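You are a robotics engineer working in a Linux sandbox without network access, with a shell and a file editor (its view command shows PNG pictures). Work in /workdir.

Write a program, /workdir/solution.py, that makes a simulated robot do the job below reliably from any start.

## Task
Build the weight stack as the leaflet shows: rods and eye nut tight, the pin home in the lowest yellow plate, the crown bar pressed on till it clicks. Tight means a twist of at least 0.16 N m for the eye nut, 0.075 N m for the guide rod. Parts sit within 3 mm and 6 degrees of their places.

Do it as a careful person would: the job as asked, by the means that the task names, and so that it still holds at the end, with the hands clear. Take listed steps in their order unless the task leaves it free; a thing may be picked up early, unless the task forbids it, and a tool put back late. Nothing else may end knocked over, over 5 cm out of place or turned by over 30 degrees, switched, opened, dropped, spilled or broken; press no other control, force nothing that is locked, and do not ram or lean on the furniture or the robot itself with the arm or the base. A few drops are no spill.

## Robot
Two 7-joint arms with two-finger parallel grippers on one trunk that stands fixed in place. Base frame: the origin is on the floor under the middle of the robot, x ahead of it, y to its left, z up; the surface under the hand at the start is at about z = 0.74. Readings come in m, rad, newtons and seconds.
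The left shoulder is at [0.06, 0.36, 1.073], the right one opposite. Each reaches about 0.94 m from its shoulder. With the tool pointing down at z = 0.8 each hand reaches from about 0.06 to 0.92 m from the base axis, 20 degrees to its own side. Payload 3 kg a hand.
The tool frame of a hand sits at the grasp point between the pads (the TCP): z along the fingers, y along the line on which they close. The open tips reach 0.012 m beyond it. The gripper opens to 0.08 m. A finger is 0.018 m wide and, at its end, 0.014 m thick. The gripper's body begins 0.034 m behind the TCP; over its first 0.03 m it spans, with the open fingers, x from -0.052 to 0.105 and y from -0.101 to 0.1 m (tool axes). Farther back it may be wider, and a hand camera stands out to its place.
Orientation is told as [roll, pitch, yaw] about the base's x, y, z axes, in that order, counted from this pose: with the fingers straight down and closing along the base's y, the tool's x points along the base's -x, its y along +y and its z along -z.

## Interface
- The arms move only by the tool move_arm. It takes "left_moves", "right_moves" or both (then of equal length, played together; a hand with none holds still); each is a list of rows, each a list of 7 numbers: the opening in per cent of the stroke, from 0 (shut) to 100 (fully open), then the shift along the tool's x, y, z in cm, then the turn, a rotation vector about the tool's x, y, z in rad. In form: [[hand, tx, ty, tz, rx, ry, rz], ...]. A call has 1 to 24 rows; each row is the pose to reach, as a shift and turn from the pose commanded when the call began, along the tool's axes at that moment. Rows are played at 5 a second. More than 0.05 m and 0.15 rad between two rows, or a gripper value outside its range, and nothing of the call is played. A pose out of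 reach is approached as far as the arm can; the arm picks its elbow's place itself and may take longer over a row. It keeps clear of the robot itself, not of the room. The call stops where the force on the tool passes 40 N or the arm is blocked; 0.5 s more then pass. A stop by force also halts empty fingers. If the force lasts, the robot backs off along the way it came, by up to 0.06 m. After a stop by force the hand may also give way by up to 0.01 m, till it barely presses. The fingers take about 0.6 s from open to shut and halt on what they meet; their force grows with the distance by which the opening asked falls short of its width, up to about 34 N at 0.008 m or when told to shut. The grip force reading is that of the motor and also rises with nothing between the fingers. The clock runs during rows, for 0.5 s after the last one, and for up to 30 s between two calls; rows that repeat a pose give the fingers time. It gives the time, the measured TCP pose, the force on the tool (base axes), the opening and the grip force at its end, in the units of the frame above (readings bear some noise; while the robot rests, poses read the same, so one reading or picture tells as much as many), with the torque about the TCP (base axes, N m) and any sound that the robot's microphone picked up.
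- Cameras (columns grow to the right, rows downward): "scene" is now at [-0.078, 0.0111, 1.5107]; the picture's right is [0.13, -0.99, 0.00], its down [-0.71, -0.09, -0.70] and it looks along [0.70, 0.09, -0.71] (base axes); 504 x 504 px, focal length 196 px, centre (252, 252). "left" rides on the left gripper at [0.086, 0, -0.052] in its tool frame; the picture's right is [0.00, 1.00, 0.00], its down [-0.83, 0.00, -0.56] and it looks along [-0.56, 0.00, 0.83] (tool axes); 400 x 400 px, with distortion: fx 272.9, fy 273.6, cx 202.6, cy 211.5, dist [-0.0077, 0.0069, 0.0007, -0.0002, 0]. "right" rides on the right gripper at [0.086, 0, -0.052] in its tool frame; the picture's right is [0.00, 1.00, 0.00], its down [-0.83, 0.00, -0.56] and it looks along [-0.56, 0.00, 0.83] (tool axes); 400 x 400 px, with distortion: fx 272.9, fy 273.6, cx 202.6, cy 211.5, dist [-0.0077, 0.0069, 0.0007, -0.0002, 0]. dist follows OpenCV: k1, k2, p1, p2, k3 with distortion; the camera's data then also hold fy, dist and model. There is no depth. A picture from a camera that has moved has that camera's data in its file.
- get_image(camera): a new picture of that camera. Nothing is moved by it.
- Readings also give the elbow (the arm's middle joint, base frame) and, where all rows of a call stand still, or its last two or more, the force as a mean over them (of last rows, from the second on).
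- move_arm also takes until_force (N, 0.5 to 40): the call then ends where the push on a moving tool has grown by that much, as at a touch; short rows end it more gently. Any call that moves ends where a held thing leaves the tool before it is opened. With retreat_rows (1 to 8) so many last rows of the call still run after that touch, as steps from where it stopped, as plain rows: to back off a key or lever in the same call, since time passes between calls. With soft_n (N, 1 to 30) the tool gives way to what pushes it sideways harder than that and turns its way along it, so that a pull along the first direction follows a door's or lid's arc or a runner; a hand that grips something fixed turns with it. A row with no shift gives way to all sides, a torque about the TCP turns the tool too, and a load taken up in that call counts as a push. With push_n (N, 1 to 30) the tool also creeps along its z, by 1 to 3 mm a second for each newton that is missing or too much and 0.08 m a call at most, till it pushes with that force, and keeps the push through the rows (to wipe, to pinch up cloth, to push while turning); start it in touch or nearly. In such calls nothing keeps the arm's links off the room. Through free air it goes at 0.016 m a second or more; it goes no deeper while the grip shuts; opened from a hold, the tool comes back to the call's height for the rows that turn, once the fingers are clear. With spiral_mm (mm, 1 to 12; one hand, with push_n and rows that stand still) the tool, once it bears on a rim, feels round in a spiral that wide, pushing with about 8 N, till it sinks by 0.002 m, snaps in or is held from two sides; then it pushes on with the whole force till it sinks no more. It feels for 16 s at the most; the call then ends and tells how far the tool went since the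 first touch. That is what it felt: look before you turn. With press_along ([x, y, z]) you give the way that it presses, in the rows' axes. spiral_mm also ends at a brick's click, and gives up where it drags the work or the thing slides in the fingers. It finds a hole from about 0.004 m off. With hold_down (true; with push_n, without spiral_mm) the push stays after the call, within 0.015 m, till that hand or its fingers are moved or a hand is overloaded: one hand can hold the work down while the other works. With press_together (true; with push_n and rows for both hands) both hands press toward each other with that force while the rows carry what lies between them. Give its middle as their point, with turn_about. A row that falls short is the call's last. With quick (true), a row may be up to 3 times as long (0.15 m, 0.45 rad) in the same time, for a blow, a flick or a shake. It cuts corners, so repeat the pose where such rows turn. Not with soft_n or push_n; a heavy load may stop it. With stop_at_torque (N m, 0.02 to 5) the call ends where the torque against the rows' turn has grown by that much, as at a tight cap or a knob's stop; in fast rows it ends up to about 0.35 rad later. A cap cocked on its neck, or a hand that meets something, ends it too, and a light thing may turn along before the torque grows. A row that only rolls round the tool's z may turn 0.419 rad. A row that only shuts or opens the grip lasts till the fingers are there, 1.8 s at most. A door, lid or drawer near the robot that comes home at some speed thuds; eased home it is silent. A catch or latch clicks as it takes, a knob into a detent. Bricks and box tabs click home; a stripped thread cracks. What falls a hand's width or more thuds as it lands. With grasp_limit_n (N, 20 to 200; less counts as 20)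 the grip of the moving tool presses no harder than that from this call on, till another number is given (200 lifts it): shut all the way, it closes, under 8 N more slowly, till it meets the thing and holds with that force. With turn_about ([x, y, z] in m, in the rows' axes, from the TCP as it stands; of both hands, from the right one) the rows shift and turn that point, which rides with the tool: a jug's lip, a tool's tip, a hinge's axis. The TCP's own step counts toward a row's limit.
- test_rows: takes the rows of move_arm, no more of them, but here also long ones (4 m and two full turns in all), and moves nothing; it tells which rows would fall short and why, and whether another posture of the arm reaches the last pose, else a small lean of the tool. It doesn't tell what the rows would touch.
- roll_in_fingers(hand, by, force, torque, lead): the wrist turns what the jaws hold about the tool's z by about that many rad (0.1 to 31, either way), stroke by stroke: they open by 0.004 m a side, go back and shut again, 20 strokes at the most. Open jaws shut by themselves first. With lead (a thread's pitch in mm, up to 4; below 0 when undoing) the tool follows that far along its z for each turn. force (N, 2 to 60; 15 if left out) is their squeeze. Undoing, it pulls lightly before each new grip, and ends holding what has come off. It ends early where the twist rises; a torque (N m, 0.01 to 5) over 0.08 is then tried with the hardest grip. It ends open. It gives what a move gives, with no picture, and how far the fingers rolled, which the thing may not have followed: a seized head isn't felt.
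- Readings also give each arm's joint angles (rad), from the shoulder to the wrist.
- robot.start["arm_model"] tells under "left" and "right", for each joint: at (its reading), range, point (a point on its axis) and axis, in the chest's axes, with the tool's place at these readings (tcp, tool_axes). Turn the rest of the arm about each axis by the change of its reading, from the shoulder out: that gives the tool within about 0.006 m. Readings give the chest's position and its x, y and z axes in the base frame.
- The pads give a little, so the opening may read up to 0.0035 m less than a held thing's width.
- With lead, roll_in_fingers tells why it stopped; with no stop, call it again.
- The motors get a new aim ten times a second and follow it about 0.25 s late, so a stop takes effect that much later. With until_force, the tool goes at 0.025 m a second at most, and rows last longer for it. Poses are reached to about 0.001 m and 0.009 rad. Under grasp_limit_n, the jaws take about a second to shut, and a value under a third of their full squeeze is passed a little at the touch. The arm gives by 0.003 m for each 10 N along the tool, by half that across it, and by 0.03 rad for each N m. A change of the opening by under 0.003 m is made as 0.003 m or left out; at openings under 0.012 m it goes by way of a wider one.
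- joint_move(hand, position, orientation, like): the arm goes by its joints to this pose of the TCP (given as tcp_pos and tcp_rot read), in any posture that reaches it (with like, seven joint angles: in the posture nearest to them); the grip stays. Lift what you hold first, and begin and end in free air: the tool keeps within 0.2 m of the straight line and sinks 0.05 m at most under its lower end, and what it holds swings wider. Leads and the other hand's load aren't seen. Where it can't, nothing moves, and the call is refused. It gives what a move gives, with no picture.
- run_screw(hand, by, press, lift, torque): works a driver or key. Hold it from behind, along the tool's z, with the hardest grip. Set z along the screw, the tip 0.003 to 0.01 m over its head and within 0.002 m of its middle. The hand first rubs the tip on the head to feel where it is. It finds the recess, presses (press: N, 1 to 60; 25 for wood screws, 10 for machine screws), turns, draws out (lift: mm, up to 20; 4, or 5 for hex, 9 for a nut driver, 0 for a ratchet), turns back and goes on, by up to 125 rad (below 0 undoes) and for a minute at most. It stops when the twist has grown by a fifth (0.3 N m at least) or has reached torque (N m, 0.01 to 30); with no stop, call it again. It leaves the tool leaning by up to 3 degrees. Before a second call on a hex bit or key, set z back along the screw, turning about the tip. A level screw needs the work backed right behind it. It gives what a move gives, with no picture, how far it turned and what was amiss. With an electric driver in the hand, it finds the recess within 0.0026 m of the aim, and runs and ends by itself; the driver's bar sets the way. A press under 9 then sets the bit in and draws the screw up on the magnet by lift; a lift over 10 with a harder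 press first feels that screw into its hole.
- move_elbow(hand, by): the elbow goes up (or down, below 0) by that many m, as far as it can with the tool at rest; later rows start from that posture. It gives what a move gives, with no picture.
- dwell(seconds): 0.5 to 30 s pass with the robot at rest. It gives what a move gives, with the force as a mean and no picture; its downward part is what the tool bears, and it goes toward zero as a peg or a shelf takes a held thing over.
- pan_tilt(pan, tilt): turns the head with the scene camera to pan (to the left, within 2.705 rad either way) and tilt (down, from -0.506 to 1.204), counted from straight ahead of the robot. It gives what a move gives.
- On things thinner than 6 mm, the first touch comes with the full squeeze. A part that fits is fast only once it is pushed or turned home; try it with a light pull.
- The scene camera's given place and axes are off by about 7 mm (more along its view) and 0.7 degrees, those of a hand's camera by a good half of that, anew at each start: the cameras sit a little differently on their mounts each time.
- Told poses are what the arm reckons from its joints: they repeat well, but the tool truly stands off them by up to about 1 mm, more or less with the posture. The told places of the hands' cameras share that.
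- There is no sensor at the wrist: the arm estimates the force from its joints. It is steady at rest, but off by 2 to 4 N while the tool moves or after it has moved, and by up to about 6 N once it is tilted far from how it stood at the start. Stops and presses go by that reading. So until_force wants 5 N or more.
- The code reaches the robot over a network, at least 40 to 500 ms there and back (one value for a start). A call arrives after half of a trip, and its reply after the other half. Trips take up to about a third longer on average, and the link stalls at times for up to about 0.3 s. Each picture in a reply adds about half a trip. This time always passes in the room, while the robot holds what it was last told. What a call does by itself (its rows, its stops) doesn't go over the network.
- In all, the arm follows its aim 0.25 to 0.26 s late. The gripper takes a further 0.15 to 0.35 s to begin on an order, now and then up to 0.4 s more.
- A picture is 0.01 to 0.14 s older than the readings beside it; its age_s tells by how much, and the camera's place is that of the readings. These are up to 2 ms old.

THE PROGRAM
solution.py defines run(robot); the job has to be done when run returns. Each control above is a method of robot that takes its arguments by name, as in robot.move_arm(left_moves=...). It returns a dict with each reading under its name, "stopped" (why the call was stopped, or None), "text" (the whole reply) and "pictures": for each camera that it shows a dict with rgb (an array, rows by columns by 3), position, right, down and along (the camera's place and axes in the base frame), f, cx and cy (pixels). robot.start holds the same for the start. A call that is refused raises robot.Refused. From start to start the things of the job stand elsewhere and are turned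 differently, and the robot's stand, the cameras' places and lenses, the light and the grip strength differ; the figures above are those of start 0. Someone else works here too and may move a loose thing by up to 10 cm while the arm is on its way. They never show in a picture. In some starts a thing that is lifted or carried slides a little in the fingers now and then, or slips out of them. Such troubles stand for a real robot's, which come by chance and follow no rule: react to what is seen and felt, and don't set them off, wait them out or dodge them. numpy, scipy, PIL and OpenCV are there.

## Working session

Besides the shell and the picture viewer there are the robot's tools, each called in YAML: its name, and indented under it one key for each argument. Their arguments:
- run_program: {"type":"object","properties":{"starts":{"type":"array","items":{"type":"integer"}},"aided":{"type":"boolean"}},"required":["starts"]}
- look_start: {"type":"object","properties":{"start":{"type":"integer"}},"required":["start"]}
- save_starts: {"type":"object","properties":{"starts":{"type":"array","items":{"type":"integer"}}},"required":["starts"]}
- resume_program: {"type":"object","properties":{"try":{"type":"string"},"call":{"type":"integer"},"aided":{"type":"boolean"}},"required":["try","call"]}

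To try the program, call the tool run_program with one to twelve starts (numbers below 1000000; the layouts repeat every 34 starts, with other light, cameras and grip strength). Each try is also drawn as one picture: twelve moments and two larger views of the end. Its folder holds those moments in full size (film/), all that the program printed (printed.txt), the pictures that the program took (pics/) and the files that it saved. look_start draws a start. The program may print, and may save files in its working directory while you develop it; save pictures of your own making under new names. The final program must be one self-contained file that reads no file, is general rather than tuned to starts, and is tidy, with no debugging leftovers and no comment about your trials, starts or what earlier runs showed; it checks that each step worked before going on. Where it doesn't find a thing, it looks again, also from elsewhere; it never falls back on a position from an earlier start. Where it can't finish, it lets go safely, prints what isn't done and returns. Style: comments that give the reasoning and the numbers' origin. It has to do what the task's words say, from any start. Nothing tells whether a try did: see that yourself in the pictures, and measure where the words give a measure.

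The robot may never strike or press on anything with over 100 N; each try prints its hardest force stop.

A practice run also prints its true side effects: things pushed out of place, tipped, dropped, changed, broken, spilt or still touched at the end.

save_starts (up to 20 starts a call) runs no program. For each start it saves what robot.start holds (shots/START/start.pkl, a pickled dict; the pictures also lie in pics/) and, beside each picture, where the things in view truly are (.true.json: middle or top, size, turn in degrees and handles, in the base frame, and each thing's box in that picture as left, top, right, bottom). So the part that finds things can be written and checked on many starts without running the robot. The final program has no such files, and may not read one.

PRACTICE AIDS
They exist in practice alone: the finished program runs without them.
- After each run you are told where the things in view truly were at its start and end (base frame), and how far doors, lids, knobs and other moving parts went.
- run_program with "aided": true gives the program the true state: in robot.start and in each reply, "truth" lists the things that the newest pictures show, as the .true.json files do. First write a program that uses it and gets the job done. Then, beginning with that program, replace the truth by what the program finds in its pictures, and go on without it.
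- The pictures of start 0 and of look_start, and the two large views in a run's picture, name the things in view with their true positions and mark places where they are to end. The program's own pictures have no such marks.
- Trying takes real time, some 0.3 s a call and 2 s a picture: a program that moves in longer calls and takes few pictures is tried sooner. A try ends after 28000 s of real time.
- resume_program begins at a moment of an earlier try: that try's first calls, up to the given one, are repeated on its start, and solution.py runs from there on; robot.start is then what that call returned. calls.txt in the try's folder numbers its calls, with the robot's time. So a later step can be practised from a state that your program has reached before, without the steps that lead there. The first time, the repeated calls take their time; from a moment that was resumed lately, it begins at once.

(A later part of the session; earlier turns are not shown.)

```bash
cd /workdir; cat src/g_finding.py
```

```text
# ----------------------------------------------------------------------------------------------
# Finding things: colour classes on a map seen from above, then the edge fit
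# ----------------------------------------------------------------------------------------------
OTHER, RED, YELLOW, GREEN, BLUE, DARK, PALE, GREY = range(8)
CELL = 0.003
AREA = (0.18, 1.11, -0.72, 0.81)  # x and y limits of the map: all that the arms can reach


def tones(rgb):
    """Log red over green, log blue over green, and log brightness: light shifts only the last."""
    log = np.log(rgb + 8)
    return np.stack([log[..., 0] - log[..., 1], log[..., 2] - log[..., 1], log.mean(-1)], -1)


def wood_tint(views):
    """The table's tint in one camera: the commonest warm tint in its pictures."""
    tints = np.vstack([tones(v.img[::4, ::4]).reshape(-1, 3)[:, :2] for v in views])
    tint = np.array([0.11, -0.19])
    for width in (0.12, 0.08, 0.05, 0.04):
        tint = np.median(tints[np.linalg.norm(tints - tint, axis=1) < width], axis=0)
    return tint


def rise(x, a, b):
    return np.clip((x - a) / (b - a), 0, 1)


def classes(view):
    """How far each pixel belongs to each class, 0 to 1.

    Against the wood, which keeps its tint within 0.05 in sun and shade, grey parts lie at
    (-0.11, 0.2), red at (0.75, 0.1), yellow at (0.05, -0.75) and green at (-0.6, -0.3).
    """
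    if view.classes is None:
        t = tones(view.img)
        u, v, light = t[..., 0] - view.wood[0], t[..., 1] - view.wood[1], t[..., 2]
        odd = rise(np.hypot(u, v), 0.07, 0.13)
        odd[(view.img[..., 0] > 245) & (np.abs(u) < 0.2) & (np.abs(v) < 0.11)] = 0  # wood in full sun
        wood = cv2.resize(np.dstack([(1 - odd) * light, 1 - odd]), (50, 50), interpolation=cv2.INTER_AREA)
        wood = cv2.GaussianBlur(wood, (0, 0), 3) + 0.02 * wood.mean((0, 1)) + 1e-6
        light = light - cv2.resize(wood[..., 0] / wood[..., 1], light.shape[::-1])
        plain = rise(np.hypot(u + 0.08, v - 0.15), 0.32, 0.22)
        dark = plain * rise(light, -0.35, -0.7)
        maps = [np.maximum(odd, rise(light, -0.6, -0.9)),
                rise(u, 0.2, 0.4) * rise(v, -0.2, -0.05),
                rise(v, -0.2, -0.4) * rise(np.abs(u), 0.3, 0.2),
                rise(u, -0.2, -0.35) * rise(v, 0.05, -0.08),
                rise(v, 0.4, 0.6) * rise(v + u, 0.05, 0.2),
                dark, plain * odd * rise(light, -0.15, 0.1), plain * np.maximum(odd, dark)]
        view.classes = np.dstack(maps).astype(np.float32)
    return view.classes


def shadow_of(view, solids):
    """Where the solids are in the picture, with a margin."""
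    mask = np.zeros(view.rgb.shape[:2], np.uint8)
    for solid in solids:
        corners = apply(solid.T, CORNERS * (solid.half + 2 * MM))
        if ((corners - view.eye) @ view.cam[:3, 2]).min() > 0.005:
            cv2.fillConvexPoly(mask, cv2.convexHull(view.project(corners).astype(np.int32)), 1)
    return mask > 0


def clear_sight(view, solids):
    """1 where the picture is free of the camera's own fingers and of the given solids."""
    return np.float32(~shadow_of(view, view.fingers() + list(solids)))


class Map:
    """The colour classes on the level z, averaged over the views that see each cell."""

    def __init__(self, views, z, area=AREA, solids=()):
        self.corner = np.array(area[::2])
        xs, ys = np.arange(area[0], area[1], CELL), np.arange(area[2], area[3], CELL)
        self.points = np.stack(np.meshgrid(xs, ys, [z], indexing="ij"), -1)[:, :, 0]
        total = np.zeros((len(xs), len(ys), 8), np.float32)
        weights = np.zeros((len(xs), len(ys)), np.float32)
        for view in views:
            sight = self.points - view.eye
            near = sight @ view.cam[:3, 2] > 0.68 * np.linalg.norm(sight, axis=-1)
            if not near.any():
                continue
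            uv = view.project(self.points[near])
            # Steep views count most: they show the least of a thing's sides and shadow.
            weight = view.inside(uv) * view.sample(uv, clear_sight(view, solids)) * unit(sight[near])[:, 2] ** 4
            total[near] += view.sample(uv, classes(view)) * weight[:, None]
            weights[near] += weight
        self.seen = weights > 0.02
        self.share = total / np.maximum(weights, 0.02)[..., None]

    def covered(self, things, margin):
        """The cells within margin of the things' outlines."""
        mask = np.zeros(self.seen.shape, np.uint8)
        for solid in (s for thing in things for s in thing.solids()):
            corners = self.cell(apply(solid.T, CORNERS * (solid.half + margin)))
            cv2.fillConvexPoly(mask, cv2.convexHull(corners[:, ::-1].astype(np.int32)), 1)
        return mask > 0

    def cell(self, points):
        return np.round((np.asarray(points)[..., :2] - self.corner) / CELL).astype(int)

    def bars(self, layer, size, count, least):
        """Poses where a rectangle of that size is full of the layer and its surround is not."""
        n = int(np.hypot(*size[:2]) / 2 / CELL) + 5
        grid = np.stack(np.meshgrid(*[np.arange(-n, n + 1) * CELL] * 2, indexing="ij"), -1)
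        yaws, scores = np.arange(36) * np.pi / 36, []
        for yaw in yaws:
            out = (np.abs(grid @ rot(yaw * EZ)[:2, :2]) - np.array(size[:2]) / 2).max(-1)
            inner, outer = rise(out, CELL / 2, -CELL / 2), rise(np.abs(out - 0.008), 0.006, 0.003)
            scores.append(cv2.filter2D(layer, -1, inner / inner.sum() - 0.7 * outer / outer.sum()))
        best, found = np.max(scores, axis=0), []
        while len(found) < count and best.max() > least:
            i, j = np.unravel_index(best.argmax(), best.shape)
            found.append(flat(*self.points[i, j], yaws[np.argmax([s[i, j] for s in scores])]))
            taken = np.abs(apply(inv(found[-1]), self.points))[..., :2] < np.array(size[:2]) * (0.75, 0.8)
            best[taken.all(-1)] = 0
        return found

    def spots(self, layer, radius, count, least, surround=0.7):
        """Places where a disc of that radius is full of the layer and its surround is not."""
        n = int(radius / CELL) + 5
        out = np.hypot(*np.meshgrid(*[np.arange(-n, n + 1) * CELL] * 2)) - radius
        inner, outer = rise(out, CELL / 2, -CELL / 2), rise(np.abs(out - 0.009), 0.005, 0.003)
        score, found = cv2.filter2D(layer, -1, inner / inner.sum() - surround * outer / outer.sum()), []
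        while len(found) < count and score.max() > least:
            found.append(self.points[np.unravel_index(score.argmax(), score.shape)])
            score[np.linalg.norm(self.points - found[-1], axis=-1) < 1.8 * radius] = 0
        return found


def best_views(views, p, count=3, solids=()):
    """The nearest views that show the place p."""
    around = p + 0.02 * np.array([[0, 0, 0], EX, -EX, EY, -EY])
    return sorted((v for v in views if v.sees(around, solids).sum() >= 3), key=lambda v: norm(v.eye - p))[:count]


def solids_of(things):
    return [s for thing in things for s in thing.solids()]


def find_base(views):
    """The large grey plate with a yellow stripe along one side; the stripe tells its front."""
    chart = Map(views, TABLE + BASE.size[2])
    yellow = cv2.dilate(chart.share[..., YELLOW], np.ones((7, 7)))
    stripe = line((-0.09, -0.052, 0), (0.09, -0.052, 0), 20)[:, :3]

    def striped(T):
        i, j = np.clip(chart.cell(apply(T, stripe)), 0, np.array(yellow.shape) - 1).T
        return np.median(yellow[i, j])

    poses = [T @ shift(z=-BASE.size[2] / 2) @ turn(z=a)
             for T in chart.bars(chart.share[..., GREY], BASE.size, 4, 0.3) for a in (0, np.pi)]
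    return max((T for T in poses if striped(T) > 0.08), key=striped, default=None)


def find_fixture(views, part, height, size):
    """A tall thing on the table, by the grey face of that size at that height."""
    chart, best = Map(views, TABLE + height), Fit(None)
    for T in chart.bars(chart.share[..., GREY], size, 25, 0.15):
        near = best_views(views, T[:3, 3], 4)
        if near:
            T = search(part, shift(z=-height) @ T, near[0],
                       {0: span(0.009, 0.0015), 1: span(0.012, 0.0015), 5: span(0.09, 0.045)})[0]
            best = max(best, fit(part, T, near, ON_TABLE), key=lambda f: f.share)
        if best.share > 0.6:
            break
    return best.T if best.share > 0.45 else None


ON_TABLE = np.array([0.005, 0.005, 0, 0, 0, 0.1])  # what is unknown of a thing that lies flat


class Kind:
    """A kind of part: its model, colour class, height when lying, and how it is gripped.

    `tilts` are rotation vectors for the ways in which it may lie after a fall.
    """

    def __init__(self, name, part, colour, count, height, width, tilts, squeeze=0.0):
        self.name, self.part, self.colour, self.count = name, part, colour, count
        self.height, self.width, self.tilts, self.squeeze = height, width, tilts, squeeze
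        self.unknown = ON_TABLE * (1, 1, 1, 1, 1, part is not BUFFER)
        self.unknown_askew = np.array([0.006] * 3 + [0.1 * (part is not PIN), 0.1, 0.1 * (part not in (BUFFER, ROD))])


BAR_TILTS = [(0, 0, 0), (0, 0.13, 0), (0, 0.3, 0), (0.45, 0, 0), (np.pi / 2, 0, 0)]
KINDS = {k.name: k for k in (
    Kind("red", PLATE, RED, 4, 0.006, 0.036, BAR_TILTS),
    Kind("yellow", PLATE, YELLOW, 3, 0.006, 0.036, BAR_TILTS),
    Kind("green", PLATE, GREEN, 3, 0.006, 0.036, BAR_TILTS),
    Kind("crown", CROWN, PALE, 1, 0.006, 0.032, BAR_TILTS),
    # A buffer is rubber: jaws set 3.5 mm under its width hold it with 5 N and leave its hole round.
    Kind("buffer", BUFFER, DARK, 4, 0.007, 0.030, [(0, 0, 0), (0.5, 0, 0), (np.pi / 2, 0, 0)], 0.0265),
    Kind("pin", PIN, BLUE, 1, 0.0105, 0.021, [(0, a, 0) for a in (0, 0.2, -0.3, -np.pi / 2)]),
    Kind("nut", NUT, OTHER, 1, 0.0115, 0.020, [rotvec(T) for T in NUT_RESTS]),
    Kind("rod", ROD, GREY, 2, 0.006, 0.012, [(0, np.pi / 2 - a, 0) for a in (0, 0.07, 0.14)]),
    Kind("head", HEAD, GREY, 1, 0.018, 0.012, [(1.475, 0, 0), rotvec(TRIPOD)]))}


def guesses(chart, kind, free):
    """For each blob of the kind's colour and size on the free cells, the poses that it may have."""
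    layer, z = chart.share[..., kind.colour] * free, TABLE + kind.height
    if isinstance(kind.part, Bar):
        layer = layer + 0.3 * ~chart.seen * cv2.dilate(layer, np.ones((21, 21)))
        return [[flat(*T[:2, 3], z, yaw_of(T))] for T in chart.bars(layer, kind.part.size, kind.count + 2, 0.2)]
    if kind.part is BUFFER:
        return [[flat(*p[:2], z)] for p in chart.spots(layer, 0.014, kind.count + 3, 0.25)]
    return [[flat(*p[:2], z, a) for a in np.arange(16) * np.pi / 8] for p in chart.spots(layer, 0.011, 3, 0.15)]


def strangeness(view, kind, known):
    """How far each pixel shows something of this kind's colour that the known things do not account for."""
    tinted = kind.colour in (RED, YELLOW, GREEN, BLUE)
    layer = classes(view)[..., kind.colour if tinted or kind.colour == DARK else GREY].copy()
    for base in (t for t in known if t.part is BASE and not tinted):
        on_base, light = shadow_of(view, base.solids()), tones(view.img)[..., 2]
        if on_base.any():
            lighter = light[on_base] - np.median(light[on_base])
            layer[on_base] *= rise(-lighter if kind.colour == DARK else np.abs(lighter), 0.15, 0.45)
    alike = [t for t in known if t.kind in (kind.name, "clutter") or not (tinted or t.part in (PLATE, BASE) or t.kind == "wall")]
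    layer[shadow_of(view, view.fingers() + solids_of(alike))] = 0.3  # there it may be, or not
    return layer


def nut_near(views, p, solids=(), base=None):
    """The nut's pose near p, and how well its outline there parts steel from the wood, or from the base.

    Polished steel is full of false edges, so the outline is placed first and the edges only refine it.
    """
    balls = np.vstack([circle(RING_AT * EZ, 0.013, 24, EX, EZ)[:, :4] * (1, 1, 1, 0) + (0, 0, 0, 0.003)]
                      + [circle(z * EZ, 0.006, 8)[:, :4] * (1, 1, 1, 0) + (0, 0, 0, 0.004) for z in (-0.003, 0.003)])
    sheet = np.array(list(itertools.product(span(0.03, 0.002), repeat=2)))
    steps = np.array([(x, y, 0) for x in span(0.016, 0.002) for y in span(0.016, 0.002)])
    layers = [strangeness(v, KINDS["nut"], [base]) if base else (classes(v)[..., GREY] + classes(v)[..., PALE]) / 2 for v in views]
    layers = [cv2.GaussianBlur(layer, (0, 0), 1) for layer in layers]

    def outline_scores(T, steps):
        total = 0
        for view, layer in zip(views, layers):
            middle = apply(T, 0.016 * EZ)
            scale = view.f[0] / ((middle - view.eye) @ view.cam[:3, 2])
            uv = view.project(middle) + sheet * scale
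            gap = np.linalg.norm(uv[:, None] - view.project(apply(T, balls[:, :3])), axis=-1) / scale
            gap = (gap - balls[:, 3]).min(1)
            moved = (view.project(middle + steps) - view.project(middle))[:, None]
            for cells, sign in ((gap < -0.5 * MM, 1), ((gap > 0.001) & (gap < 0.005), -1)):
                total = total + sign * view.sample(uv[cells] + moved, layer).mean(1)
        return total / len(views)

    trials = []
    for rest, yaw in itertools.product(NUT_RESTS, np.arange(24) * np.pi / 12):
        T = flat(*p[:2], base.top if base else TABLE, yaw) @ rest
        T[:2, 3] -= 0.015 * T[:2, 2]
        scores = outline_scores(T, steps)
        trials.append((scores.max(), pose(steps[scores.argmax()]) @ T @ inv(rest), rest))
    results = []
    for _, T, rest in sorted(trials, key=lambda t: -t[0])[:6]:
        f = close_fit(Group((NUT, rest)), T, views, (0.003, 0.003, 0.0007, 0, 0, 0.15), 0.003, solids)
        results.append(Fit(f.T @ rest, (f.share + outline_scores(f.T @ rest, np.zeros((1, 3)))[0]) / 2))
    return max(results, key=lambda f: f.share)


def find_loose(views, kinds, known, area=AREA):
    """The parts of these kinds that lie on the table apart from the known things, best first."""
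    tall = solids_of(t for t in known if t.top > TABLE + 0.03)
    chart = Map(views, TABLE + 0.011, area, tall)
    free = ~chart.covered(known, 0.004) & ~chart.covered([t for t in known if t.kind == "clutter"], 0.015)
    found = []
    for kind in kinds:
        fits = []
        if kind.part is NUT:
            spots = chart.spots(chart.share[..., OTHER] * free, 0.015, 5, 0.1)
            fits = [nut_near(near, p, tall) for p in spots if (near := best_views(views, p, 3, tall))]
        for poses in [] if kind.part is NUT else guesses(chart, kind, free):
            near = best_views(views, poses[0][:3, 3], 3, tall)
            scale = max(1, 0.25 / norm(near[0].eye - poses[0][:3, 3])) if near else 1
            rough = [fit(kind.part, T, near[:2], kind.unknown, (5 * scale, 3 * scale, 2), tall) for T in poses]
            fits.append(fit(kind.part, max(rough, key=lambda f: f.share).T, near, kind.unknown, (3, 2, 1.5), tall))
        new = []
        for f in sorted(fits, key=lambda f: -f.share):
            # True parts show 0.6 to 1 of their edges, look-alikes under 0.5.
            if f.share > (0.35 if kind.part is NUT else 0.55) and all(norm(f.T[:3, 3] - t.p) > 0.02 for t in new):
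                new.append(Thing(kind.name, kind.part, f.T))
                new[-1].share = f.share
        found += new[:kind.count]
        free &= ~chart.covered(new[:kind.count], 0.008)
    return found


def face_up(kind, T):
    """The same pose of a symmetric part with its z as far up as may be; dead flat if it nearly lies so."""
    if kind.part is PIN and abs(T[2, 0]) < 0.99:
        T = frame(T[:3, 3], EZ - T[2, 0] * T[:3, 0], T[:3, 0])
    elif kind.part in (PLATE, CROWN, BUFFER) and T[2, 2] < 0:
        T = T @ turn(x=np.pi)
    return T if Thing(kind.name, kind.part, T).askew else flat(*T[:2, 3], TABLE + kind.height, yaw_of(T))


def find_fallen(views, kind, known, area):
    """Parts of this kind that lie anyhow: propped up, on an edge, or on top of others. Best first.

    Space is filled in as far as all pictures show the part's colour there, and the part's
    shape is tried in that at each place, yaw and tilt. The edges then decide among the best.
    """
    cell, layer_height = 0.004, 0.006
    xs, ys = np.arange(area[0], area[1], cell), np.arange(area[2], area[3], cell)
    zs = np.arange(layer_height / 2, 0.13 if kind.part is HEAD else 0.066, layer_height)
    grid = np.stack(np.meshgrid(xs, ys, TABLE + zs, indexing="ij"), -1)
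    filled, count = np.zeros(grid.shape[:3], np.float32), np.zeros(grid.shape[:3], np.float32)
    for view in views:
        near = unit(grid[:, :, 0] - view.eye) @ view.cam[:3, 2] > 0.68
        if near.any():
            uv = view.project(grid[near])
            filled[near] += view.inside(uv) * np.sqrt(view.sample(uv, strangeness(view, kind, known)))
            count[near] += view.inside(uv)
    filled = ((filled + 0.1) / (count + 0.3)) ** 2

    model, trials = Thing(kind.name, kind.part, HERE), []
    middle = (model.skin[:, :3].min(0) + model.skin[:, :3].max(0)) / 2
    size = np.linalg.norm(model.skin[:, :3] - middle, axis=1).max()
    around = np.stack(np.meshgrid(*[span(size + 0.016, cell)] * 2, zs, indexing="ij"), -1)
    for tilt in kind.tilts:
        rest, own = turn(*tilt) @ pose(-middle), []
        points = model.at(rest).points()
        rest = shift(z=-(points[:, 2] - points[:, 3]).min()) @ rest
        for yaw in np.arange(0, 2 * np.pi, min(0.5, 0.011 / size)):
            gap = np.min([s.moved(turn(z=yaw) @ rest).distance(around) for s in model.bulk], axis=0)
            inner, outer = rise(gap, 0.001, -0.002), rise(np.abs(gap - 0.008), 0.004, 0.002)
            kernel = inner / inner.sum() - 0.6 * outer / outer.sum()
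            for lift in (0, 2, 3):  # on the table, on a plate, on the base
                score = sum(cv2.filter2D(filled[..., k + lift], -1, kernel[..., k])
                            for k in range(len(zs) - lift) if kernel[..., k].any())
                i, j = np.unravel_index(score.argmax(), score.shape)
                own.append((score[i, j], flat(xs[i], ys[j], TABLE + lift * layer_height, yaw) @ rest))
        trials += sorted(own, key=lambda t: -t[0])[:5]

    tall, found = solids_of(t for t in known if t.top > TABLE + 0.03), []
    for score, T in trials:
        near = best_views(views, apply(T, middle), 4, tall) if score > 0.12 else []
        if len(near) < 2:
            continue
        if kind.part is NUT:
            f = nut_near(near, apply(T, middle), tall, next(t for t in known if t.part is BASE))
        else:
            f = close_fit(Group((kind.part, pose(-middle))), T @ pose(middle), near, kind.unknown_askew, 0.006, tall)
            f.T = face_up(kind, f.T @ pose(-middle))
        thing = Thing(kind.name, kind.part, f.T)
        thing.share = f.share
        LOG("  fallen?", kind.name, score, f.share, f.count, apply(f.T, middle), f.T[2, :3])
        points = thing.points()
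        gap = min((s.distance(points[:, :3]) - points[:, 3]).min() for s in solids_of(known))
        if gap > 0.006 and kind.part not in (NUT, ROD, HEAD) and not thing.upended:  # nothing props it up
            thing.T = flat(*f.T[:2, 3], TABLE + kind.height, yaw_of(f.T))
        if f.share > (0.35 if kind.part is NUT else 0.5) and points[:, 2].min() > TABLE - 0.004 and gap > -0.005:
            found.append(thing)
    return sorted(found, key=lambda t: -t.share)


class Clutter:
    """Things that are no part of the job, as upright blocks on their footprints."""

    def __init__(self, solids):
        self.solids = solids


def leaflet_block(T, width):
    """A leaflet with its prop as an obstacle; T is the middle of its front edge."""
    block = box((0.1, width + 0.008, 0.31), (0.05, 0, 0.155))
    return Thing("clutter", Clutter([block.moved(shift(x=-0.005) @ turn(y=0.5))]), T)


def find_leaflet(views, base):
    """The kit's leaflet, behind the base plate. In warm sun paper has the wood's tint, so it is told by its outline."""
    grid = {0: span(0.07, 0.003), 1: span(0.07, 0.003), 5: span(0.09, 0.03)}
    for back, aside in itertools.product((0.25, 0.13, 0.37), (0, -0.12, 0.12)):
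        T = flat(base.p[0] + back, base.p[1] + aside, TABLE)
        near = best_views(views, T[:3, 3], 4)
        fits = [fit(LEAFLET, search(LEAFLET, T, view, grid)[0], near, ON_TABLE) for view in near]
        if any(f.share > 0.5 for f in fits):
            return [leaflet_block(max(fits, key=lambda f: f.share).T, 0.42)]
    return []


def find_clutter(views, known):
    """The table's outline, and what stands on it besides the known things.

    That is the kit next door: its racks, which are 0.11 m tall, and at the back its leaflet.
    """
    chart = Map(views, TABLE + 0.004, solids=solids_of(t for t in known if t.top > TABLE + 0.03))

    def opened(mask, n):
        return cv2.morphologyEx(mask.astype(np.uint8), cv2.MORPH_OPEN, np.ones((n, n)))

    def blobs(mask):
        return [c[:, 0, ::-1] * CELL + chart.corner
                for c in cv2.findContours(mask, cv2.RETR_EXTERNAL, cv2.CHAIN_APPROX_SIMPLE)[0]]

    # Rows of parts and bands of sunlight may cut the bare wood into several patches.
    wood = opened(chart.seen & (cv2.blur(chart.share[..., OTHER], (5, 5)) < 0.45), 15)
    outline = np.vstack([c for c in blobs(wood) if cv2.contourArea(c.astype(np.float32)) > 0.015])
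    low, high = outline.min(0), outline.max(0)
    on_table = ((chart.points[..., :2] > low + 0.02) & (chart.points[..., :2] < high - 0.02)).all(-1)
    taken = opened((chart.share[..., OTHER] > 0.55) & on_table & ~chart.covered(known, 0.012), 5)
    taken = opened(cv2.morphologyEx(taken, cv2.MORPH_CLOSE, np.ones((5, 5))), 15)
    things = []
    for blob in blobs(taken):
        (x, y), (a, b), degrees = cv2.minAreaRect(blob.astype(np.float32))
        yaw = wrap(np.radians(degrees), np.pi / 2)
        a, b = (a, b) if abs(wrap(np.radians(degrees) - yaw, np.pi)) < 0.1 else (b, a)
        T = flat(x, y, TABLE, yaw)
        if x + a / 2 > high[0] - 0.06 and a > 0.08:
            things.append(leaflet_block(T @ shift(x=-a / 2), b))
        else:
            things.append(Thing("clutter", Clutter([box((a + 0.006, b + 0.006, 0.115), (0, 0, 0.0575))]), T))
    things.append(Thing("wall", Clutter([box((MM, 1.5, 0.4), (0, 0, 0.2))]), flat(high[0], 0, TABLE)))
    return (low[0], high[0], low[1], high[1]), things
```

```bash
cd /workdir; cat src/h_planning.py; cat src/i_bench.py | head -120
```

```text
# ----------------------------------------------------------------------------------------------
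# Choosing grips
# ----------------------------------------------------------------------------------------------
HOVER = 0.04
TIP_GAP = 2.5 * MM  # between the fingertips and the table: the arm is good to about 1.5 mm


def tip_drop(pitch):
    """How far the fingers' lowest corner lies under the TCP."""
    return 0.012 * np.cos(pitch) + 0.009 * abs(np.sin(pitch))


class Grip:
    """A tool pose on a part. A `fitting` grip serves to build the part in, others only to move it."""

    def __init__(self, T, openings, cost, fitting, up=EZ):
        self.T, self.openings, self.cost, self.fitting = T, openings, cost, fitting
        self.hover = pose(HOVER * up)  # from the grip to where the hand waits over it
        self.arm, self.opening, self.q = None, None, None  # as planned


def ground_of(thing):
    """The frame, z up, of the surface on which a part lies, under the place where it is gripped."""
    if thing.part is NUT:
        return thing.T @ inv(NUT_RESTS[int(thing.T[2, 2] < 0.9)])
    if thing.part in (ROD, HEAD):  # the rod's middle, or the stem close by the head plate
        axis = thing.T[:3, 2]
        return frame(thing.p - axis * (0.032 if thing.part is HEAD else ROD_LENGTH / 2), EZ - axis[2] * axis, axis) @ shift(z=-0.006)
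    return thing.T @ shift(z=-KINDS[thing.kind].height)


def top_grips(thing):
    """The grips from above on an upright rod, head plate or nut."""
    # 24 mm down one rod the hand's body still clears the top of the other one in the holder.
    heights, opening, count = {ROD: ((-0.024,), 0.035, 8), HEAD: ((0.004, 0.009), 0.05, 2), NUT: ((RING_AT + 0.0175,), 0.018, 2)}[thing.part]
    return sorted((Grip(thing.T @ pose(z * EZ, rot(a * EZ) @ DOWN), (opening,), abs(np.sin(a)) + abs(z), True)
                   for z in heights for a in np.arange(count) * 2 * np.pi / count), key=lambda g: g.cost)


def grips(thing):
    """The grips on a loose part, best first.

    Leaning the hand gains reach (0.08 m at 30 degrees) and gets it out from under other things.
    """
    if thing.standing or thing.upended:
        return top_grips(thing) if thing.standing else []
    ground, width = ground_of(thing), KINDS[thing.kind].width
    pitches = (0, 0.15, -0.15, 0.3, -0.33, 0.45, 0.6, 0.75)
    out = []

    def add(x, y, yaw, pitch, cost, fitting, z=None, width=width):
        cost += abs(pitch) + 2 * (not fitting)
        for higher in (0, 0.003) if thing.askew else (0,):
            T = ground @ tool_pose((x, y, higher + (z or TIP_GAP + tip_drop(pitch))), yaw, pitch)
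            out.append(Grip(T, (width + 0.012, width + 0.006), cost + 100 * higher, fitting, ground[:3, 2]))
        if z is None and not thing.askew and not (thing.part is PIN and fitting):
            # Wide open and to one side: the closing jaws then slide the part over to the middle.
            # They twist the nut in doing so, and would spin away a pin that they meet at its knob's end.
            aside = (STROKE - width) / 2 - 0.003
            out.extend(Grip(T @ shift(y=y), (STROKE,), cost + 0.5, fitting and thing.part is not NUT) for y in (-aside, aside))

    for a, pitch in itertools.product((0, np.pi), pitches):
        if thing.part is BUFFER:
            for b in np.arange(8) * np.pi / 8:
                add(0, 0, a + b, pitch, 0.02 * abs(wrap(a + b + yaw_of(ground))), True)
        elif thing.part is PIN:
            add(-0.003, 0, a, pitch, 0, False)
        elif thing.part is NUT and thing.T[2, 2] > 0.9:
            add(0, 0, a, pitch, 0, pitch == 0, COLLAR + RING_AT + 0.0175, 0.006)
        elif thing.part is NUT:
            # By the collar, the camera on the side of the mouth: that leaves the ring to the other hand.
            add(0, 0.003, a - np.pi / 2, pitch, 0, a == 0 and -0.2 < pitch < 0.4)
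        elif thing.part is ROD:
            for x in (0, 0.02, -0.02, -0.04, 0.04, 0.07, -0.07, 0.095, -0.095):
                add(x, 0, a, pitch, 12 * abs(x), -0.05 < x < 0.03 and abs(pitch) < 0.4)
        elif thing.part is HEAD:
            # With its body leaning toward the stem's end, the hand leaves the plate's edge to the other one.
            for x in (0, -0.01, -0.03):
                fitting = x > -0.02 and (pitch > 0.5 if a else pitch < -0.1 - 12 * x)
                add(x, 0, a, pitch, 12 * abs(x) - 1.5 * min(abs(pitch), 0.33), fitting)
            for y in (0.022, -0.022, 0.036, -0.036):  # or by the plate, which stands on its edge
                add(0.032, y, a + np.pi / 2, pitch, 12 * abs(y), False, 0.013, 0.014)
        else:
            for x in (0, 0.02, -0.02, 0.035, -0.035):  # held farther out, a plate of 0.4 kg sags between the pads
                add(x, 0, a, pitch, 12 * abs(x), x == 0 and abs(pitch) < 0.2)
    # The pin goes into the stack held far back, by a hand that leans back as far as its camera may over the table.
    for pitch in (-0.4, -0.33) if thing.part is PIN else ():
        add(-0.012, 0, 0, pitch, 2 * pitch, True)
    return sorted(out, key=lambda g: g.cost)


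def plan_grip(arms, candidates, things, routed=True, least=0.0):
    """The first of the candidates that an arm can come down on, and get to from its home, clear of the things."""
    spaces = {arm: Space(arm, things + [arm.mate]) for arm in arms}
    for grip in candidates:
        for arm in sorted(arms, key=lambda arm: arm.chain.stretch(grip.T)):
            space = spaces[arm]
            if arm.chain.stretch(grip.T) > 1 or arm.shuns(grip.T) or arm.shuns(grip.hover @ grip.T):
                continue
            for space.opening in grip.openings:
                if space.hand(grip.T) < least:
                    continue
                for q in arm.chain.postures(grip.T):
                    above = space.straight(q, grip.hover @ grip.T, least) if space.clearance(q) >= least else None
                    if above is not None and space.clearance(above) >= 0 and (not routed or space.route(arm.home_posture, above)):
                        grip.arm, grip.opening, grip.q = arm, space.opening, q
                        return grip
                break
    return None


def fingertip_grips(arm, p):
    """Tool poses, upright or leaning, that put the shut fingertips or one open finger on the point p."""
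    outward, out = np.arctan2(*(p - arm.chain.points[1])[1::-1]), []
    leans = [(0, 0)] + list(itertools.product((0.15, 0.3, 0.45, 0.6, 0.8, 0.95), (0, 0.5, -0.5, 1, -1, 1.6, -1.6)))
    for (lean, way), spin, finger in itertools.product(leans, np.arange(12) * np.pi / 6, (0, 1, -1)):
        R = rot((outward + way) * EZ) @ rot(-lean * EY) @ rot(spin * EZ) @ DOWN
        tips = CORNERS[1::2] * (0.009, 0.007 if finger else 0.014, 0.012) + finger * (STROKE / 2 + 0.007) * EY
        corners = tips @ R.T
        T = pose(p - corners[corners[:, 2] < corners[:, 2].min() + MM].mean(0), R)
        if arm.chain.stretch(T) < 1:
            cost = 0.3 * lean + 0.1 * abs(way) + 0.1 * abs(np.sin(2 * spin)) + 0.2 * abs(finger)
            out.append(Grip(T, (STROKE * abs(finger),), cost, False))
    return out


def presses(arm, thing):
    """Tool poses that set a fingertip on top of a part to drag it."""
    out, top = [], thing.top
    if thing.part is NUT:  # the finger would slide off its round collar, but it nests in the ring
        thing = thing.at(thing.T @ shift(z=RING_AT + 0.002))
        top = thing.p[2] + 0.003
    for x in (0, 0.028, -0.028, 0.055, -0.055) if isinstance(thing.part, Bar) else (0,):
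        for press in fingertip_grips(arm, np.append(apply(thing.T, x * EX)[:2], top)):
            press.cost, press.along = press.cost + 12 * abs(x), x
            out.append(press)
    return out


def plan_push(arms, thing, things):
    """Where a fingertip starts to push a part that stands on an edge over, and where it ends."""
    across = unit(thing.T[:3, 1 if thing.part in (PIN, HEAD) else 2] * (1, 1, 0))
    points = thing.points()[:, :3]
    top = np.append(points[points[:, 2] > thing.top - 0.008].mean(0)[:2], thing.top - 0.007)
    ways = [rot(a * EZ) @ across * s for a in (0, 0.45, -0.45) for s in (1, -1)]
    spaces = {arm: Space(arm, things + [arm.mate]) for arm in arms}
    for arm, touch in sorted(((arm, g) for arm in arms for g in fingertip_grips(arm, top)), key=lambda c: c[1].cost):
        space = spaces[arm]
        space.opening = touch.openings[0]
        if space.hand(touch.T) < 0 or not any(space.clearance(q) >= 0 for q in arm.chain.postures(touch.T)):
            continue
        for way, run_up in itertools.product(ways, (0.028, 0.04)):
            start, end = pose(-run_up * way) @ touch.T, pose(0.01 * way) @ touch.T
            push = plan_grip([arm], [Grip(start, touch.openings, 0, False)], things + [thing])
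            if push and space.straight(push.q, end) is not None and space.hand(push.hover @ end) >= 0:
                return push, end
    return None, None


def towed(T, along, step):
    """Where a part at T ends when its point `along` from the middle is dragged by `step`.

    A bar swings in like a trailer whose axle lies beyond its middle, at (length squared / 12) / along.
    """
    if along == 0:
        return pose(step) @ T
    hitch, axle = apply(T, along * EX) + step, apply(T, -(0.13 ** 2 / 12) / along * EX)
    way = unit(hitch - axle) * np.sign(along)
    return frame(hitch - along * way, EZ, way)


def plan_drag(arms, thing, things, area):
    """A press on the part, and the tool's path to where a hand can grip the part.

    Where no press gets that far, the path ends with the part as near to the robot as may be.
    """
    if thing.askew:
        return None
    spaces = {arm: Space(arm, things + [arm.mate]) for arm in arms}
    around = spaces[arms[0]].points
    around = around[(around[:, 2] < thing.top + 0.01) & (np.linalg.norm(around[:, :3] - thing.p, axis=1) < 0.36)]
    known = {}

    def room(T):
        gaps = [(s.distance(around[:, :3]) - around[:, 3]).min(initial=1) for s in thing.at(T).solids()]
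        return min(*gaps, T[0, 3] - area[0] - 0.05, area[1] - T[0, 3] - 0.05, T[1, 3] - area[2], area[3] - T[1, 3] - 0.05, 0.008)

    def grippable(T):
        key = round(T[0, 3] / 0.012), round(T[1, 3] / 0.012), round(yaw_of(T) / 0.2)
        if key not in known:
            known[key] = plan_grip(arms, grips(thing.at(T)), things + [thing.at(T)], False) is not None
        return known[key]

    def far(T):
        ends = apply(T, np.outer((-1, 1), 0.05 * EX) if isinstance(thing.part, Bar) else np.zeros((1, 3)))
        return min(norm((end - arm.chain.points[1])[:2]) for arm in arms for end in ends)

    def paths(space, press):
        """Shortest first, the paths (tool pose, part pose) on which both stay clear."""
        queue = [(0, (0, 0), [(press.T, thing.T)], press.q)]
        seen = {(0, 0)}
        while queue:
            length, node, path, q = heapq.heappop(queue)
            yield path
            for d in sorted(itertools.product((-1, 0, 1), repeat=2), key=norm):
                ahead, step = (node[0] + d[0], node[1] + d[1]), 0.015 * np.array([*d, 0])
                tool, part = pose(step) @ path[-1][0], towed(path[-1][1], press.along, step)
                if ahead in seen or length > 0.2 or room(part) < room(path[-1][1]):
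                    continue
                seen.add(ahead)
                there = space.chain.inverse(tool, q) if space.chain.stretch(tool) < 1 and space.hand(tool) >= 0 else None
                if there is not None and space.clearance(there) >= 0:
                    heapq.heappush(queue, (length + norm(step), ahead, path + [(tool, part)], there))

    best, tried = (far(thing.T) - 0.015, None), 0
    for arm, press in sorted(((arm, g) for arm in arms for g in presses(arm, thing)), key=lambda c: c[1].cost):
        spaces[arm].opening = press.openings[0]
        if spaces[arm].hand(shift(z=-0.004) @ press.T) < 0 or plan_grip([arm], [press], things) is None:
            continue
        for path in paths(spaces[arm], press):
            tried += 1
            if any(spaces[arm].hand(shift(z=z) @ path[-1][0]) < 0 for z in (HOVER / 2, HOVER)):
                continue  # the hand could not rise from there
            if len(path) > 2 and grippable(path[-2][1]) and grippable(path[-1][1]):
                return press, path[1:], True
            if far(path[-1][1]) < best[0]:
                best = far(path[-1][1]), (press, path[1:], False)
        if tried > 1500:
            break
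    return best[1]
# ----------------------------------------------------------------------------------------------
# The bench: getting about, and knowing where things are
# ----------------------------------------------------------------------------------------------
class Hopeless(Exception):
    """The job cannot go on."""


def camera_pose(target, distance, zenith, yaw):
    """The tool pose whose camera shows the target a little below the middle, away from the fingers."""
    ahead = rot(yaw * EZ) @ EX
    eye = target + distance * (np.cos(zenith) * EZ - np.sin(zenith) * ahead)
    return frame(eye, np.sin(zenith + 0.1) * ahead - np.cos(zenith + 0.1) * EZ, cross(EZ, ahead)) @ inv(MOUNT)


class Bench:
    def __init__(self, robot):
        self.left, self.right = self.arms = [Arm(robot, "left"), Arm(robot, "right")]
        for arm in self.arms:
            arm.mate = self.other(arm).bare(self.other(arm).home_posture)
        self.things, self.base = [], None
        self.kit = AREA  # this kit's share of the table
        self.vacant = []  # places where a close look did not show the part that was thought to be there

    def other(self, arm):
        return self.right if arm is self.left else self.left

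    def all(self, *kinds):
        return [t for t in self.things if t.kind in kinds]

    def built(self, *kinds):
        return [t for t in self.all(*kinds or KINDS) if t.built]

    def around(self, *but):
        """All that is known to stand or lie anywhere, but for these things and what the hands hold."""
        gone = [*but, self.left.thing, self.right.thing]
        return [t for t in self.things if t not in gone and (t.lost is None or t.standing)]

    def loose(self, *kinds):
        return [t for t in self.around() if t.kind in (kinds or KINDS) and not t.entered]

    def lying(self):
        """The loose parts that are in no fixture, so that a hand may move them out of the way."""
        return [t for t in self.loose() if not t.standing]

    def fixed(self):
        lying = self.lying()
        return [t for t in self.around() if t not in lying]

    def space(self, arm, *but):
        return Space(arm, self.around(*but) + [self.other(arm)], max(arm.opening, arm.grip), arm.load)

    # ---- getting about

    def follow(self, arm, way):
        with arm.trying(way[-1]):
            arm.play(way)

    def reach(self, arm, targets, twists=(0,)):
        """Travel to the first of the targets to which there is a clear way; None if there is none."""
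        space = self.space(arm)
        for T in targets:
            if arm.shuns(T) or arm.chain.stretch(T) > 1 or space.hand(T) < 0:
                continue
            for q in (q for q in arm.chain.postures(T, twists) if space.clearance(q) >= 0):
                way = space.rows(arm, q, T)
                if way is None and space.route(arm.home_posture, q):
                    self.park(arm)
                    way = space.rows(arm, q, T)
                if way is not None:
                    self.follow(arm, way)
                    return T
        return None

    def travel(self, arm, *targets, **options):
        T = self.reach(arm, targets, **options)
        if T is None:
            raise Trouble(f"no clear way for the {arm.side} arm")
        return T

    def back_off(self, arm):
        """Get the arm out of a corner, feeling its way, by the straight move that leaves it the most room."""
        space, back = self.space(arm), -arm.aim[:3, 2]
        inward = unit((arm.chain.points[1] - arm.aim[:3, 3]) * (1, 1, 0))
        ways = unit([back, EZ, inward, back + EZ, inward + EZ, cross(EZ, inward), cross(inward, EZ)])
        now, moves = min(0, space.clearance(arm.q)), []
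        for length, way in itertools.product((0.05, 0.12), ways):
            q = space.straight(arm.q, pose(length * way) @ arm.T, now - 0.004)
            if q is not None:
                moves.append((bool(space.route(q, arm.home_posture)), space.clearance(q), length * way))
        LOG("back off", arm.side, now, [m[:2] for m in moves])
        arm.by(max(moves, key=lambda m: m[:2])[2] if moves else 0.03 * back, until_force=12)

    def park(self, *arms):
        for arm in arms:
            arm.leave()
            for _ in range(5):
                if apart(arm.aim, arm.home) < 0.01:
                    break
                way = self.space(arm).rows(arm, arm.home_posture, arm.home)
                self.follow(arm, way) if way else self.back_off(arm)
            else:
                raise Trouble(f"the {arm.side} arm finds no way home")
            # The robot picks its elbow's place itself, and over many moves that wanders off.
            if np.abs(arm.q - arm.home_posture).max() > 0.25 and not (arm.thing and arm.thing.part in (ROD, HEAD)):
                arm.swing_home()

    def look_at(self, arm, target, distance, zeniths, yaws, solids=(), through=()):
        """A picture of the target from the first of these directions with a clear sight, or None."""
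        solids = list(solids) + solids_of(t for t in self.around() if t.top > target[2] + 0.02 and t not in through
                                          and min(s.distance(target) for s in t.solids()) > 0.01)

        def clear(T):
            eye = (T @ MOUNT)[:3, 3]
            return not any(s.hides(eye, target[None], 0.004)[0] for s in solids)

        arm.grip = arm.grip if arm.thing else STROKE
        poses = (camera_pose(target, distance * k, z, y) for k in (1, 1.35) for y in yaws for z in zeniths)
        return None if self.reach(arm, filter(clear, poses)) is None else arm.look()

    def free_arms(self, p):
```

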